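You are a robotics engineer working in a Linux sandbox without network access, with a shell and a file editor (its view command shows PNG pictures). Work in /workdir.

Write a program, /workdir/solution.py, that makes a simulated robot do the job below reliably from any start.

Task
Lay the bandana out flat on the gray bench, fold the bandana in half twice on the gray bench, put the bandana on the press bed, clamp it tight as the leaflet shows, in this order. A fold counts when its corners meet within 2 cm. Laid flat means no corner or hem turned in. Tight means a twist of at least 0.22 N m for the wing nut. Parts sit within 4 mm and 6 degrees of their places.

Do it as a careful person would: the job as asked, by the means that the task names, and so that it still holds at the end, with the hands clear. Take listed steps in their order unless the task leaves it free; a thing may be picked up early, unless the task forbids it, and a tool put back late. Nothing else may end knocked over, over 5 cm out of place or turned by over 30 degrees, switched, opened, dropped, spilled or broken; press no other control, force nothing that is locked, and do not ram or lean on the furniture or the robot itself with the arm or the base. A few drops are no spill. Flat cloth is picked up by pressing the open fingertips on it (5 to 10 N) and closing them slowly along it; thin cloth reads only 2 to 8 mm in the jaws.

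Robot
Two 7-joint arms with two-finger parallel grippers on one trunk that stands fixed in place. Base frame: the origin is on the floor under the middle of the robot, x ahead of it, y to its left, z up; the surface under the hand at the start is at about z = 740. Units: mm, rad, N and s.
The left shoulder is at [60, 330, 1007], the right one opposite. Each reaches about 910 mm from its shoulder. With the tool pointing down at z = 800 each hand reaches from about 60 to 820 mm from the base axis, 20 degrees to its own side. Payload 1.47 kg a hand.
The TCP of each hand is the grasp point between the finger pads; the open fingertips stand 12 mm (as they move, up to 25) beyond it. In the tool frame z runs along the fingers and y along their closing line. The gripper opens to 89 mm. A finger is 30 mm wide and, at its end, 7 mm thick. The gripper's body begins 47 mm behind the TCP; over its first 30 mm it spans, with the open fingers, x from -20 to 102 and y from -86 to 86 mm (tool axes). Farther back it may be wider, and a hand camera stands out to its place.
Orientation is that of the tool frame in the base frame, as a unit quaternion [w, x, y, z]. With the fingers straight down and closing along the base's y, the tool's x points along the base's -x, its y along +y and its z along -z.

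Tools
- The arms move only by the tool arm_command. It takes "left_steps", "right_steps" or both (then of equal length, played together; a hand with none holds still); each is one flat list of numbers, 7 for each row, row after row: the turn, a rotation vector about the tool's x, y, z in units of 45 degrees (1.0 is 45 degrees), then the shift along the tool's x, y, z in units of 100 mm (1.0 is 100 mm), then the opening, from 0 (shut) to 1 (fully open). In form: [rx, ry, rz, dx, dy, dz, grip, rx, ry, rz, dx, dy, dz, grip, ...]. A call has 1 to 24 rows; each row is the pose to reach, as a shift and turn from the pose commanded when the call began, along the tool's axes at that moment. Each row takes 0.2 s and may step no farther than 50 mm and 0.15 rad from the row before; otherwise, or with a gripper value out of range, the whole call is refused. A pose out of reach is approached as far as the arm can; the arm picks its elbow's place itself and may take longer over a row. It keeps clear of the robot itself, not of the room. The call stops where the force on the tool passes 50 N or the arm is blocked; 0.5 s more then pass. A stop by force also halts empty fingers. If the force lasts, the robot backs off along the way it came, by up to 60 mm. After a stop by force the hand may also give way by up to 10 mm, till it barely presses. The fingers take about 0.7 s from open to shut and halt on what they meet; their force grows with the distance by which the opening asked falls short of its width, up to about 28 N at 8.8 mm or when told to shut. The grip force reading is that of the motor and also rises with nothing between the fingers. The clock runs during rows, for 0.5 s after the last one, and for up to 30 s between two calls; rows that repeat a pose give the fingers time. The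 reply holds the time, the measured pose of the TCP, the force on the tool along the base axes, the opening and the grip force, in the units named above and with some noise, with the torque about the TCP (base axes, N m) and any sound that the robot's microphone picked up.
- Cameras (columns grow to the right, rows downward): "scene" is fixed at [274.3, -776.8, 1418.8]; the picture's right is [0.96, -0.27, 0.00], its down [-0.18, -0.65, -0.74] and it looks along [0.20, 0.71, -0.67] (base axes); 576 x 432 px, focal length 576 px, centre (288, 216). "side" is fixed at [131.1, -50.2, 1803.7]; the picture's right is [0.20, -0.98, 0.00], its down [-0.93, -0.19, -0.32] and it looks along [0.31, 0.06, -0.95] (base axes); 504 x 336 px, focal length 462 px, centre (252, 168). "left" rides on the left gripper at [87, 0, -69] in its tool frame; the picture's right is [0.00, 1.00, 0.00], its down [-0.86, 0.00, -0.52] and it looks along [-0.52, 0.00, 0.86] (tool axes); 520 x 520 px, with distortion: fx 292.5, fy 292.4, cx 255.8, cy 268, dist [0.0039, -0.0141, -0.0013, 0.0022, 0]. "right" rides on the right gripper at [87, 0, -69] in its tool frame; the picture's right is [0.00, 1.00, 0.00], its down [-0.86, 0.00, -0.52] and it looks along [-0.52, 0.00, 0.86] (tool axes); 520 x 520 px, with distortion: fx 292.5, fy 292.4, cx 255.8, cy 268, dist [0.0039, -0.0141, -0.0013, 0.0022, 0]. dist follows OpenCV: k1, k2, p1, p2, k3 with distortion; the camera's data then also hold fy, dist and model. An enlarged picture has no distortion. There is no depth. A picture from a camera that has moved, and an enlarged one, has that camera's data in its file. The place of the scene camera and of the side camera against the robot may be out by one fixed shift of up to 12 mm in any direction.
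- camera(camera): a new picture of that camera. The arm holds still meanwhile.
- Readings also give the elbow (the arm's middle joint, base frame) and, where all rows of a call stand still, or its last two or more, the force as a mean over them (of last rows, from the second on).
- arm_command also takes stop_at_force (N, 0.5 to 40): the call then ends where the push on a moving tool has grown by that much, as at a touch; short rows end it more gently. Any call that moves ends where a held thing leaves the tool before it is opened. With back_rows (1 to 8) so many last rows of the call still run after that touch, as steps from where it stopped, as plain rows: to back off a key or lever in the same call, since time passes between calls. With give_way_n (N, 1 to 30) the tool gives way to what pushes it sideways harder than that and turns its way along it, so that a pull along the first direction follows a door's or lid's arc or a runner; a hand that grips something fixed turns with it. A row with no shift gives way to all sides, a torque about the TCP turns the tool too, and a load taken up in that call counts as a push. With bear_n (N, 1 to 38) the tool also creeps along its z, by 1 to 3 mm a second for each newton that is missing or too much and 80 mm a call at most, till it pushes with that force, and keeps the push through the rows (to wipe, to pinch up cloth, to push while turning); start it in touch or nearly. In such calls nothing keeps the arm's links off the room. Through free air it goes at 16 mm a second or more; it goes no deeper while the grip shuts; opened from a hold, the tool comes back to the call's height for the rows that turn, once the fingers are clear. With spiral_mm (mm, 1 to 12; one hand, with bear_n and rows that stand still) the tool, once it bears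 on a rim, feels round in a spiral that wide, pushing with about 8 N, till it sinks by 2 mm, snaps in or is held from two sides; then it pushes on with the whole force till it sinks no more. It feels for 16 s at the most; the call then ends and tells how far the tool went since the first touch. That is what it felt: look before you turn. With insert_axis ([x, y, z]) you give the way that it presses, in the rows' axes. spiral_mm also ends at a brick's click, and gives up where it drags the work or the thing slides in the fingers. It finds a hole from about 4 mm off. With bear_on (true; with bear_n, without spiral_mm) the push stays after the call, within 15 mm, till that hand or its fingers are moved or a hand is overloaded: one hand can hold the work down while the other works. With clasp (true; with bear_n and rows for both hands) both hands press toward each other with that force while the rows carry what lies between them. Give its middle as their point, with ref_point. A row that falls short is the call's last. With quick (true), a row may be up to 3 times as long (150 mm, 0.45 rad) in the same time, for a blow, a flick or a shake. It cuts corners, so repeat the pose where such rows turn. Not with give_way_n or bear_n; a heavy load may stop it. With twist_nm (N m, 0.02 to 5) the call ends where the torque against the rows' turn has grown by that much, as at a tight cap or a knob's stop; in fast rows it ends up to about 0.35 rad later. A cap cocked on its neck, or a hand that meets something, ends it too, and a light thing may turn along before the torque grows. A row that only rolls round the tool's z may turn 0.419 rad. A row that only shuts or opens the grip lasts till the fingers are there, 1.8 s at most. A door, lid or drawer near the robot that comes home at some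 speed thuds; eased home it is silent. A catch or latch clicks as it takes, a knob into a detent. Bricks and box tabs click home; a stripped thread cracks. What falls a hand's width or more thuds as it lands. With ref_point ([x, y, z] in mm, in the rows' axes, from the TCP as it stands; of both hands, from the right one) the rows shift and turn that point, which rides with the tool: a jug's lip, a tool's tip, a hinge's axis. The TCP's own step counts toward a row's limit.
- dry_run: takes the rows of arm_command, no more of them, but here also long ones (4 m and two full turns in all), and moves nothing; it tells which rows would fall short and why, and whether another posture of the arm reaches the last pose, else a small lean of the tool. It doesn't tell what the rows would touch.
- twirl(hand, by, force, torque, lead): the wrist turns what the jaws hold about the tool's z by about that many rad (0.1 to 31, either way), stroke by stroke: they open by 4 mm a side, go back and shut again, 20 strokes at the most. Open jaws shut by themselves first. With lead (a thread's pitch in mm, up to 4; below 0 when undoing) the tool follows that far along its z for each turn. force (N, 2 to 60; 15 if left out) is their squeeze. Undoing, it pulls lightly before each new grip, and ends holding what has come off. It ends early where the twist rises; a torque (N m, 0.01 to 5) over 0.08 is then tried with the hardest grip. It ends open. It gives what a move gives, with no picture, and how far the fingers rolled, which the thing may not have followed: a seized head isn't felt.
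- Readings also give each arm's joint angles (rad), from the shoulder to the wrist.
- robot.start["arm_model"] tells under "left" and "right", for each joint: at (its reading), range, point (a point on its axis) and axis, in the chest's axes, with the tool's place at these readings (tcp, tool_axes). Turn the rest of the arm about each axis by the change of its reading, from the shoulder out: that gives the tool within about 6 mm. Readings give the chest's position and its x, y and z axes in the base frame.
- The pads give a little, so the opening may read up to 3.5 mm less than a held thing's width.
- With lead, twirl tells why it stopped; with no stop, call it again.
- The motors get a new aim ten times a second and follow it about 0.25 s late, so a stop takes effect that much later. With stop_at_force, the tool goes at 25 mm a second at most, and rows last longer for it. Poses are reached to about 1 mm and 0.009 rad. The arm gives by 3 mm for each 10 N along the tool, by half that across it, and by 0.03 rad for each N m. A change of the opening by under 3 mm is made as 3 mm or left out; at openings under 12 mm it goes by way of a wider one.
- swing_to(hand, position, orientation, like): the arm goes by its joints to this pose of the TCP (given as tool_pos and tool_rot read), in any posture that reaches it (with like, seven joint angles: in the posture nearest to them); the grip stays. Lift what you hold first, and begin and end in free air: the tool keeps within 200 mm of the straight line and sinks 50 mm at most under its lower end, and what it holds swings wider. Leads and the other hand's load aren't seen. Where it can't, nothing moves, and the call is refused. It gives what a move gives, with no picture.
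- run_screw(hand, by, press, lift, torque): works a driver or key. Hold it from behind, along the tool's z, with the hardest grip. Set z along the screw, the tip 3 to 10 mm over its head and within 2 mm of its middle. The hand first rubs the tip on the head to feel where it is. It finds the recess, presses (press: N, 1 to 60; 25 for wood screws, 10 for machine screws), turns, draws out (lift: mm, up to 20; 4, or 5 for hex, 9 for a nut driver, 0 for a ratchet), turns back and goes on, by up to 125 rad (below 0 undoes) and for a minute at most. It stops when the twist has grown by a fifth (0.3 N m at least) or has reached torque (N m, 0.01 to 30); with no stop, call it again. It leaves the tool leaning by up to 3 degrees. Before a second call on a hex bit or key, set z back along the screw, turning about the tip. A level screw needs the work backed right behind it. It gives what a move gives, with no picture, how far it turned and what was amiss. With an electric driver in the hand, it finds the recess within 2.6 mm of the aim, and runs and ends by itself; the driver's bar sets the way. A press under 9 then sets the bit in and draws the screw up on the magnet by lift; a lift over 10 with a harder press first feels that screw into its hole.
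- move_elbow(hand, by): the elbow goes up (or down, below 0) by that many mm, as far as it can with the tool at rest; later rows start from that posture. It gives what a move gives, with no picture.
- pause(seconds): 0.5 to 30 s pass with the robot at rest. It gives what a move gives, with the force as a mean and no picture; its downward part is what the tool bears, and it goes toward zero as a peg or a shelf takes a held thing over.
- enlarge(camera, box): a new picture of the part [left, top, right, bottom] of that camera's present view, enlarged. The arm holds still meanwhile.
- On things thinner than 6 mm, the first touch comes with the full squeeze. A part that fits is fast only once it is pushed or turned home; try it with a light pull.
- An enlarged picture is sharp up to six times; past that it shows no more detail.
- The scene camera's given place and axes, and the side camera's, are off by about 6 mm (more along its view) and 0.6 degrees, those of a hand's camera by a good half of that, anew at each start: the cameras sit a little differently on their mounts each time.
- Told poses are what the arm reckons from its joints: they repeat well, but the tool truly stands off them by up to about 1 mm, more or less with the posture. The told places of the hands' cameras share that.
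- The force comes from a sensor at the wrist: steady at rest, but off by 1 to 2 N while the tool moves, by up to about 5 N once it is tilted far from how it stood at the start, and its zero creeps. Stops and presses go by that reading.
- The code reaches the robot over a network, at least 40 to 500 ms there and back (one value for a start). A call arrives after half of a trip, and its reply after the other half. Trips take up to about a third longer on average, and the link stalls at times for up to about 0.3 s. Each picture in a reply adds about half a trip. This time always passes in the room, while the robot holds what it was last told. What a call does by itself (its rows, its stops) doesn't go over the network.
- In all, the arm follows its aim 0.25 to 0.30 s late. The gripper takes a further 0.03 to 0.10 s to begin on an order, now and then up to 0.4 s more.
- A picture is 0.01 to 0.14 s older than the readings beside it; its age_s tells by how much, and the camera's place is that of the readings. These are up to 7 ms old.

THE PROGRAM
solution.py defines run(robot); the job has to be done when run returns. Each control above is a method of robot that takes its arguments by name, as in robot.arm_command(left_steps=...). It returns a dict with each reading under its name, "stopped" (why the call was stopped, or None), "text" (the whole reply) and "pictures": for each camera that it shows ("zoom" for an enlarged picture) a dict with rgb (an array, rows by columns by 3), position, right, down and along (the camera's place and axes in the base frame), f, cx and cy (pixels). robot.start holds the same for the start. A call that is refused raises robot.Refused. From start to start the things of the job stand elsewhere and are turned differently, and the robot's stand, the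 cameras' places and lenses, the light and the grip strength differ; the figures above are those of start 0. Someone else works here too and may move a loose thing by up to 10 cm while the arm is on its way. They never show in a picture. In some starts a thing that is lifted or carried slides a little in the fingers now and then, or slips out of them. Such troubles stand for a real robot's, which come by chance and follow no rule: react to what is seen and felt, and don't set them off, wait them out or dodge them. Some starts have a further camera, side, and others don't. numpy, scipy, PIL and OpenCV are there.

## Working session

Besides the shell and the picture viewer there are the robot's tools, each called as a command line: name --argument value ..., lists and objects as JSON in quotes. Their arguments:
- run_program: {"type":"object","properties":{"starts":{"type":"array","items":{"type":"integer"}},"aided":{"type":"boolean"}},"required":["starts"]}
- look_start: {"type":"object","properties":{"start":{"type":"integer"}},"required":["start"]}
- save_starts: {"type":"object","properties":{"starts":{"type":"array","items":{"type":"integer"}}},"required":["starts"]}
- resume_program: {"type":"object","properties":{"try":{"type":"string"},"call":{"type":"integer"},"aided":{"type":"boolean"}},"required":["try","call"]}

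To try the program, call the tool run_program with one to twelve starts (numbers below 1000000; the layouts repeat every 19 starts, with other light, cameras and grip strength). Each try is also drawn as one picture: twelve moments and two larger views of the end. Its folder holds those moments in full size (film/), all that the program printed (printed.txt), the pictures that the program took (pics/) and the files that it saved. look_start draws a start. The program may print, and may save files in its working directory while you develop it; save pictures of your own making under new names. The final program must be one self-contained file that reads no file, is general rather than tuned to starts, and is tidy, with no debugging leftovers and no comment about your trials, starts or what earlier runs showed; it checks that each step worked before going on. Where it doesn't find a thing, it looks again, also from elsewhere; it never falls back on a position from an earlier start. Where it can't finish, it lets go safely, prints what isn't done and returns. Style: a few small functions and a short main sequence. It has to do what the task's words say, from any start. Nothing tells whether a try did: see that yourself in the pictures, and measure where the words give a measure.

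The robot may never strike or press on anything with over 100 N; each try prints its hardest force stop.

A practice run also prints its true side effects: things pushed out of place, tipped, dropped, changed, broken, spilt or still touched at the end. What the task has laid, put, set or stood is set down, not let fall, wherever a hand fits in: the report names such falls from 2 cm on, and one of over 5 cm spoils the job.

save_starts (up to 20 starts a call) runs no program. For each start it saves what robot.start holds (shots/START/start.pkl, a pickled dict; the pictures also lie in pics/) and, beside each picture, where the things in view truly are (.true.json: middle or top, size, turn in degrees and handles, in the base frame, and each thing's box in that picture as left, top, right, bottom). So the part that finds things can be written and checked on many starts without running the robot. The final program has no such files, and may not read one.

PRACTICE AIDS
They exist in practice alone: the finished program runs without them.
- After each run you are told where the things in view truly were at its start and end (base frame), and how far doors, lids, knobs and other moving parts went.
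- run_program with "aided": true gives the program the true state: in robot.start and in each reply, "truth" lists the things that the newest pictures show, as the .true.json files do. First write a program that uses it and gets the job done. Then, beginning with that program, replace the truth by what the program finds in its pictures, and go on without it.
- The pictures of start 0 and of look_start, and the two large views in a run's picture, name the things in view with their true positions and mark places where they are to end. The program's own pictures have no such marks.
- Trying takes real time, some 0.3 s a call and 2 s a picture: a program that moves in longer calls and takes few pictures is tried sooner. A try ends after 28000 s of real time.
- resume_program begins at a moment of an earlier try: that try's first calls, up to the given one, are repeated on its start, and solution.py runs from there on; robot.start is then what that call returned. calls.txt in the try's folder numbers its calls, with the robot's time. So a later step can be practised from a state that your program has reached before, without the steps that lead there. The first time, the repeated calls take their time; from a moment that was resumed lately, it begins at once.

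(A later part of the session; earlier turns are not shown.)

run_program --starts '[3,4,13]' --aided true

```text
start 3: the program ran to its end; ended at 273 s after 115 calls; force stops 0; side effects: none; picture: runs/028_start3/film.png
truly, at the start (base frame, mm): bandana middle [487.0, 83.0, 767.0], its own corners [[382.0, 121.0, 741.0], [480.0, 81.0, 741.0], [556.0, 15.0, 741.0], [483.0, 125.0, 792.0]], 16% lying open; gray bench top [668.0, 40.0, 740.0], turned -90.0 degrees; press bed top [483.0, -285.0, 756.0], turned -90.0 degrees; diamond resist plate middle [483.0, 330.0, 770.0], turned -90.0 degrees; pressure puck middle [358.0, 270.0, 757.0], turned -90.0 degrees; clamp bar middle [515.0, 496.0, 757.0], turned 103.0 degrees; stop collar middle [398.0, 400.0, 757.0], turned -90.0 degrees; steel washer middle [568.0, 270.0, 757.0], turned -90.0 degrees; stop collar middle [568.0, 400.0, 757.0], turned -90.0 degrees; steel washer middle [628.0, 270.0, 757.0], turned -90.0 degrees; wing nut middle [308.0, 307.0, 756.0], turned 86.0 degrees; wing nut middle [765.0, 291.0, 748.0], turned 41.0 degrees; shibori press middle [483.0, -285.0, 782.0], turned -90.0 degrees; press parts board middle [483.0, 365.0, 750.0], turned -90.0 degrees; press leaflet middle [792.0, -1.0, 873.0], turned -82.0 degrees
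truly, at the end (base frame, mm): bandana middle [476.0, -570.0, 765.0], its own corners [[360.0, -584.0, 741.0], [474.0, -569.0, 741.0], [525.0, -603.0, 741.0], [470.0, -537.0, 788.0]], 15% lying open; gray bench top [668.0, 40.0, 740.0], turned -90.0 degrees; press bed top [482.0, -285.0, 756.0], turned -90.0 degrees; diamond resist plate middle [483.0, 330.0, 770.0], turned -90.0 degrees; pressure puck middle [358.0, 270.0, 757.0], turned -90.0 degrees; clamp bar middle [515.0, 496.0, 757.0], turned 103.0 degrees; stop collar middle [398.0, 400.0, 757.0], turned -90.0 degrees; steel washer middle [568.0, 270.0, 757.0], turned -90.0 degrees; stop collar middle [568.0, 400.0, 757.0], turned -90.0 degrees; steel washer middle [628.0, 270.0, 757.0], turned -90.0 degrees; wing nut middle [308.0, 307.0, 756.0], turned 86.0 degrees; wing nut middle [342.0, -286.0, 824.0], turned 58.0 degrees; press parts board middle [483.0, 365.0, 750.0], turned -90.0 degrees; shibori press middle [482.0, -285.0, 782.0], turned -90.0 degrees

start 4: the program ran to its end; ended at 79 s after 38 calls; force stops 0; side effects: none; picture: runs/028_start4/film.png
truly, at the start (base frame, mm): bandana middle [431.0, 85.0, 762.0], its own corners [[334.0, 126.0, 747.0], [402.0, 83.0, 741.0], [537.0, 70.0, 741.0], [411.0, 100.0, 799.0]], 18% lying open; gray bench top [618.0, 90.0, 740.0], turned -90.0 degrees; press bed top [433.0, -235.0, 756.0], turned -90.0 degrees; diamond resist plate middle [416.0, 398.0, 770.0], turned -89.0 degrees; pressure puck middle [293.0, 335.0, 757.0], turned -89.0 degrees; clamp bar middle [359.0, 525.0, 762.0], turned 91.0 degrees; stop collar middle [329.0, 466.0, 757.0], turned -89.0 degrees; steel washer middle [503.0, 340.0, 757.0],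 turned -89.0 degrees; stop collar middle [499.0, 470.0, 757.0], turned -89.0 degrees; steel washer middle [563.0, 342.0, 757.0], turned -89.0 degrees; wing nut middle [266.0, 464.0, 758.0], turned -89.0 degrees; wing nut middle [647.0, 272.0, 748.0], turned 115.0 degrees; shibori press middle [433.0, -235.0, 782.0], turned -90.0 degrees; press parts board middle [415.0, 433.0, 750.0], turned -89.0 degrees; press leaflet middle [782.0, -29.0, 873.0], turned -96.0 degrees
truly, at the end (base frame, mm): bandana middle [431.0, 85.0, 762.0], its own corners [[334.0, 126.0, 747.0], [402.0, 83.0, 741.0], [537.0, 70.0, 741.0], [411.0, 100.0, 799.0]], 18% lying open; gray bench top [618.0, 90.0, 740.0], turned -90.0 degrees; press bed top [433.0, -235.0, 756.0], turned -90.0 degrees; diamond resist plate middle [416.0, 398.0, 770.0], turned -89.0 degrees; pressure puck middle [293.0, 335.0, 757.0], turned -89.0 degrees; clamp bar middle [359.0, 525.0, 762.0], turned 91.0 degrees; stop collar middle [329.0, 466.0, 757.0], turned -89.0 degrees; steel washer middle [503.0, 340.0, 757.0], turned -89.0 degrees; stop collar middle [499.0, 470.0, 757.0], turned -89.0 degrees; steel washer middle [422.0, 247.0, 741.0], turned -56.0 degrees; wing nut middle [266.0, 464.0, 758.0], turned -88.0 degrees; wing nut middle [647.0, 272.0, 748.0], turned 115.0 degrees; shibori press middle [433.0, -235.0, 782.0], turned -90.0 degrees; press parts board middle [415.0, 433.0, 750.0], turned -89.0 degrees; press leaflet middle [782.0, -29.0, 873.0], turned -96.0 degrees
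exception, see log

start 13: the program ran to its end; ended at 324 s after 134 calls; force stops 0; side effects: none; picture: runs/028_start13/film.png
truly, at the start (base frame, mm): bandana middle [557.0, 69.0, 762.0], its own corners [[509.0, 167.0, 741.0], [551.0, 86.0, 741.0], [618.0, -32.0, 741.0], [529.0, 105.0, 786.0]], 18% lying open; gray bench top [718.0, 40.0, 740.0], turned -90.0 degrees; press bed top [533.0, -285.0, 756.0], turned -90.0 degrees; diamond resist plate middle [535.0, 311.0, 770.0], turned -94.0 degrees; pressure puck middle [406.0, 261.0, 757.0], turned -94.0 degrees; clamp bar middle [546.0, 445.0, 762.0], turned -94.0 degrees; stop collar middle [456.0, 387.0, 757.0], turned -94.0 degrees; steel washer middle [615.0, 244.0, 757.0], turned -94.0 degrees; stop collar middle [625.0, 374.0, 757.0], turned -94.0 degrees; steel washer middle [675.0, 240.0, 757.0], turned -94.0 degrees; wing nut middle [358.0, 461.0, 750.0], turned -94.0 degrees; wing nut middle [828.0, 396.0, 748.0], turned 145.0 degrees; press parts board middle [538.0, 346.0, 750.0], turned -94.0 degrees; shibori press middle [533.0, -285.0, 782.0], turned -90.0 degrees; press leaflet middle [843.0, -87.0, 873.0], turned -81.0 degrees
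truly, at the end (base frame, mm): bandana middle [521.0, -578.0, 765.0], its own corners [[511.0, -498.0, 742.0], [554.0, -525.0, 741.0], [597.0, -633.0, 741.0], [485.0, -553.0, 789.0]], 16% lying open; gray bench top [718.0, 40.0, 740.0], turned -90.0 degrees; press bed top [533.0, -285.0, 756.0], turned -90.0 degrees; diamond resist plate middle [535.0, 311.0, 770.0], turned -94.0 degrees; pressure puck middle [406.0, 261.0, 757.0], turned -94.0 degrees; clamp bar middle [546.0, 445.0, 762.0], turned -94.0 degrees; stop collar middle [456.0, 387.0, 757.0], turned -94.0 degrees; steel washer middle [615.0, 244.0, 757.0], turned -94.0 degrees; stop collar middle [625.0, 374.0, 757.0], turned -94.0 degrees; steel washer middle [675.0, 240.0, 757.0], turned -94.0 degrees; wing nut middle [358.0, 461.0, 750.0], turned -94.0 degrees; wing nut middle [393.0, -285.0, 824.0], turned -122.0 degrees; press parts board middle [538.0, 346.0, 750.0], turned -94.0 degrees; shibori press middle [533.0, -285.0, 782.0], turned -90.0 degrees
```

```bash
cd /workdir; for s in 3 13; do grep -E "^(PICK|NUT|TRUTH|CLOSER.*nut)" runs/028_start$s/log.txt | cut -c1-130; echo; done; tail -22 runs/028_start4/log.txt | sed 's/ q\[.*\]//' | cut -c1-170;  grep -h -i -E "sound|click|thud|crack" runs/028*/log.txt | cut -c1-250 | head
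```

```text
CLOSER left nut 0.59 [765.  293.3] off 2.3 312 0 0.96
PICK left nut floor 742.5 [764.9 293.1 742.6 269.8   0.3   0.2   0. ] 33.2 [ 0.1 -0.1  0.1]
CLOSER left nut 0.57 [451.8 -34.5] off 0.7 320 0 0.96
PICK left nut floor 741.9 [463.5 -41.3 750.  140.2  -0.6  -0.4   0. ] 18.4 [ 2.2  1.9 12.3]
CLOSER left nut 0.71 [455.5 -22.5] off 12.4 24 1 0.96
CLOSER left nut 0.67 [455.5 -21.8] off 0.7 24 1 0.96
CLOSER right nut 0.73 [454.5 -23.2] off 1.7 24 1 0.96
PICK right nut floor 741.4 [453.7 -23.6 742.4 -65.9  -0.   -0.4   0. ] 16.0 [0.2 0.1 0.2]
NUT touch [ 342.9 -285.9  825.   -21.     0.1   -0.1    0. ] 1.050550070409031 [2.3 1.1 0.3]
NUT first z 821.2 yaw -91 w 16.0 [ 4.5  1.9 -1.9] [0.09, -0.02, -0.01] None 
NUT first z 818.2 yaw -161 w 16.0 [-0.1  1.   3.9] [0.06, 0.05, 0.01] None 
NUT first z 818.2 yaw -231 w 16.0 [-1.7  3.1  4.6] [0.09, 0.06, 0.02] None 
NUT first z 817.8 yaw -301 w 16.0 [1.2 3.  3.8] [0.17, -0.03, 0.03] None 
NUT grip z 816.8 yaw -121 w 16.0 [ 0.1 -0.1  0.2] [0.04, 0.03, 0.0] None 
NUT 0 z 816.0 yaw -301 w 16.0 [0.8 4.  0.4] [0.02, 0.04, 0.02] None 
NUT grip z 815.3 yaw -121 w 16.0 [ 1.  -0.9  0.2] [0.04, 0.03, 0.0] None 
NUT 1 z 814.6 yaw -301 w 16.0 [-0.3  2.9  3.1] [0.07, 0.02, 0.03] None 
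NUT grip z 813.5 yaw -121 w 16.0 [-0.3  0.2  0.4] [0.0, 0.03, -0.01] None 
NUT 2 z 812.6 yaw -301 w 16.0 [0.1 3.8 0.8] [0.07, 0.05, 0.01] None 
NUT grip z 812.5 yaw -121 w 16.0 [-0.1  0.   0.4] [0.05, 0.04, -0.01] None 
NUT 3 z 811.6 yaw -301 w 16.0 [-1.1 -0.6  3.5] [0.06, 0.01, 0.03] None 
NUT grip z 810.9 yaw -121 w 16.0 [-0.4  0.   0.1] [0.04, 0.03, -0.01] None 
NUT 4 z 810.3 yaw -301 w 16.0 [2.7 0.5 0. ] [0.14, 0.05, 0.03] None 
NUT grip z 811.4 yaw -121 w 16.0 [-0.7  0.3  0.5] [0.04, 0.02, -0.01] None 
NUT 5 z 810.5 yaw -301 w 16.0 [1.8 0.6 0. ] [0.02, -0.03, -0.04] None 
CLOSER right nut 0.73 [ 341.8 -286.2] off 1.2 328 1 0.96
TRUTH wing nut [([308.0, 307.0, 756.0], 86.0, 90), ([342.0, -286.0, 824.0], 58.0, 0)]

CLOSER left nut 0.55 [828.  395.7] off 0.3 56 0 0.96
PICK left nut floor 746.7 [828.3 394.5 749.4 180.2 -14.4  -1.4   0. ] 12.8 [ 0.2 -0.4  3. ]
CLOSER left nut 0.71 [474.3 -28.8] off 7.4 0 0 0.96
PICK left nut floor 742.0 [484.9 -33.4 749.5 179.3  -0.2   0.8   0. ] 17.6 [ 0.  -2.6 10.2]
CLOSER left nut 0.68 [474.7 -21.1] off 14.4 312 1 0.96
CLOSER left nut 0.69 [475.  -21.1] off 0.3 312 1 0.96
CLOSER right nut 0.70 [475.3 -20.1] off 1.1 144 2 1.0
PICK left nut floor 742.0 [475.2 -21.5 741.8 179.8  -0.2  -0.1   0. ] 15.6 [-0.2  0.1  0.2]
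CLOSER left nut 0.68 [470.7 -35.5] off 0.9 296 1 0.96
CLOSER right nut 0.72 [470.7 -34.8] off 0.7 296 1 1.0
PICK right nut floor 741.0 [ 470.1  -34.7  742.  -154.    -0.2    0.3    0. ] 15.9 [-0.6  0.5  0.5]
NUT touch [ 393.6 -284.6  825.   -21.8   -0.3    0.3    0. ] 1.0503002233629104 [-0.7  0.4 -0.1]
NUT first z 819.0 yaw -92 w 15.9 [-1.9 -0.1  3.3] [-0.03, -0.05, 0.03] None 
NUT first z 818.7 yaw -162 w 15.9 [-2.3  0.3  3.3] [-0.09, -0.07, 0.02] None 
NUT first z 818.3 yaw -232 w 15.9 [-2.   0.1  3.1] [-0.03, -0.06, -0.02] None 
NUT first z 818.1 yaw -302 w 15.9 [-2.   1.3  4. ] [-0.1, -0.08, 0.04] None 
NUT grip z 817.2 yaw -122 w 15.9 [-2.   0.8  0.3] [-0.03, -0.06, -0.01] None 
NUT 0 z 816.5 yaw -303 w 15.9 [-1.9 -0.2  3.6] [-0.1, -0.02, 0.03] None 
NUT grip z 815.9 yaw -122 w 15.9 [-1.3  1.   0.6] [-0.06, -0.06, -0.01] None 
NUT 1 z 814.9 yaw -302 w 15.9 [-1.6 -2.   1.5] [-0.09, 0.0, 0.02] None 
NUT grip z 814.8 yaw -122 w 15.9 [-0.7  0.6  0.5] [-0.09, -0.09, -0.01] None 
NUT 2 z 814.0 yaw -302 w 15.9 [-2.2 -2.2  1.5] [-0.19, -0.16, 0.01] None 
NUT grip z 814.6 yaw -122 w 15.9 [-1.   0.6  0.2] [-0.05, -0.08, -0.01] None 
NUT 3 z 813.5 yaw -302 w 15.9 [-1.4  0.1  3.6] [-0.08, -0.05, 0.03] None 
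NUT grip z 813.1 yaw -122 w 15.9 [-0.6  0.4  0.3] [-0.06, -0.05, -0.01] None 
NUT 4 z 812.5 yaw -302 w 15.9 [-0.7 -2.4  0.3] [-0.15, -0.06, 0.03] None 
NUT grip z 812.6 yaw -122 w 15.9 [-1.6  0.7  0.3] [-0.01, -0.07, 0.0] None 
NUT 5 z 812.1 yaw -302 w 15.9 [-1.8 -1.8  0.4] [-0.07, -0.03, 0.0] None 
CLOSER right nut 0.71 [ 393.9 -284.8] off 0.5 328 1 0.96
TRUTH wing nut [([358.0, 461.0, 750.0], -94.0, 148), ([393.0, -285.0, 824.0], -122.0, 0)]

35 arm_c 72.4 110s  l[562.1, 341.0, 781.1] F[-0.7, -0.6, 0.0] T0.0 w35.1 
36 arm_c 74.7 115s  l[562.1, 341.0, 780.9] F[-0.6, -0.6, 0.1] T0.0 w23.9 
PICK left washer floor 749.6 [562.1 341.1 755.9 180.1  -0.1  -0.1   0. ] 23.9 [-0.6 -0.6  0.1]
37 arm_c 76.1 118s  l[562.3, 341.1, 818.9] F[-0.6, -0.6, -0.1] T0.0 w23.9 
38 arm_c 78.6 123s  l[414.3, 178.9, 819.1] F[-0.6, -0.6, -0.4] T0.0 w0.0 stopped in row 10 (left hand): the held thing left the tool; the commanded pose is now the measur
Traceback (most recent call last):
  File "solution.py", line 981, in run
    try: job(Spy(robot))
         ~~~^^^^^^^^^^^^
  File "solution.py", line 1068, in job
    if which(robot) == 4: washers(shop); noise(arms)
                          ~~~~~~~^^^^^^
  File "solution.py", line 1025, in washers
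    shop.bring('left', 'washer', by_truth(shop, 'steel washer', 'washer'), [])
    ~~~~~~~~~~^^^^^^^^^^^^^^^^^^^^^^^^^^^^^^^^^^^^^^^^^^^^^^^^^^^^^^^^^^^^^^^^
  File "solution.py", line 861, in bring
    self.hop(h, pose(self.spot, BENCH + self.under + 20, np.clip(yaw, low + 10, high - 10), 0), 0)
    ~~~~~~~~^^^^^^^^^^^^^^^^^^^^^^^^^^^^^^^^^^^^^^^^^^^^^^^^^^^^^^^^^^^^^^^^^^^^^^^^^^^^^^^^^^^^^^
  File "solution.py", line 728, in hop
    raise Trouble('a hand was stopped on its way')
<run_path>.Trouble: a hand was stopped on its way
```

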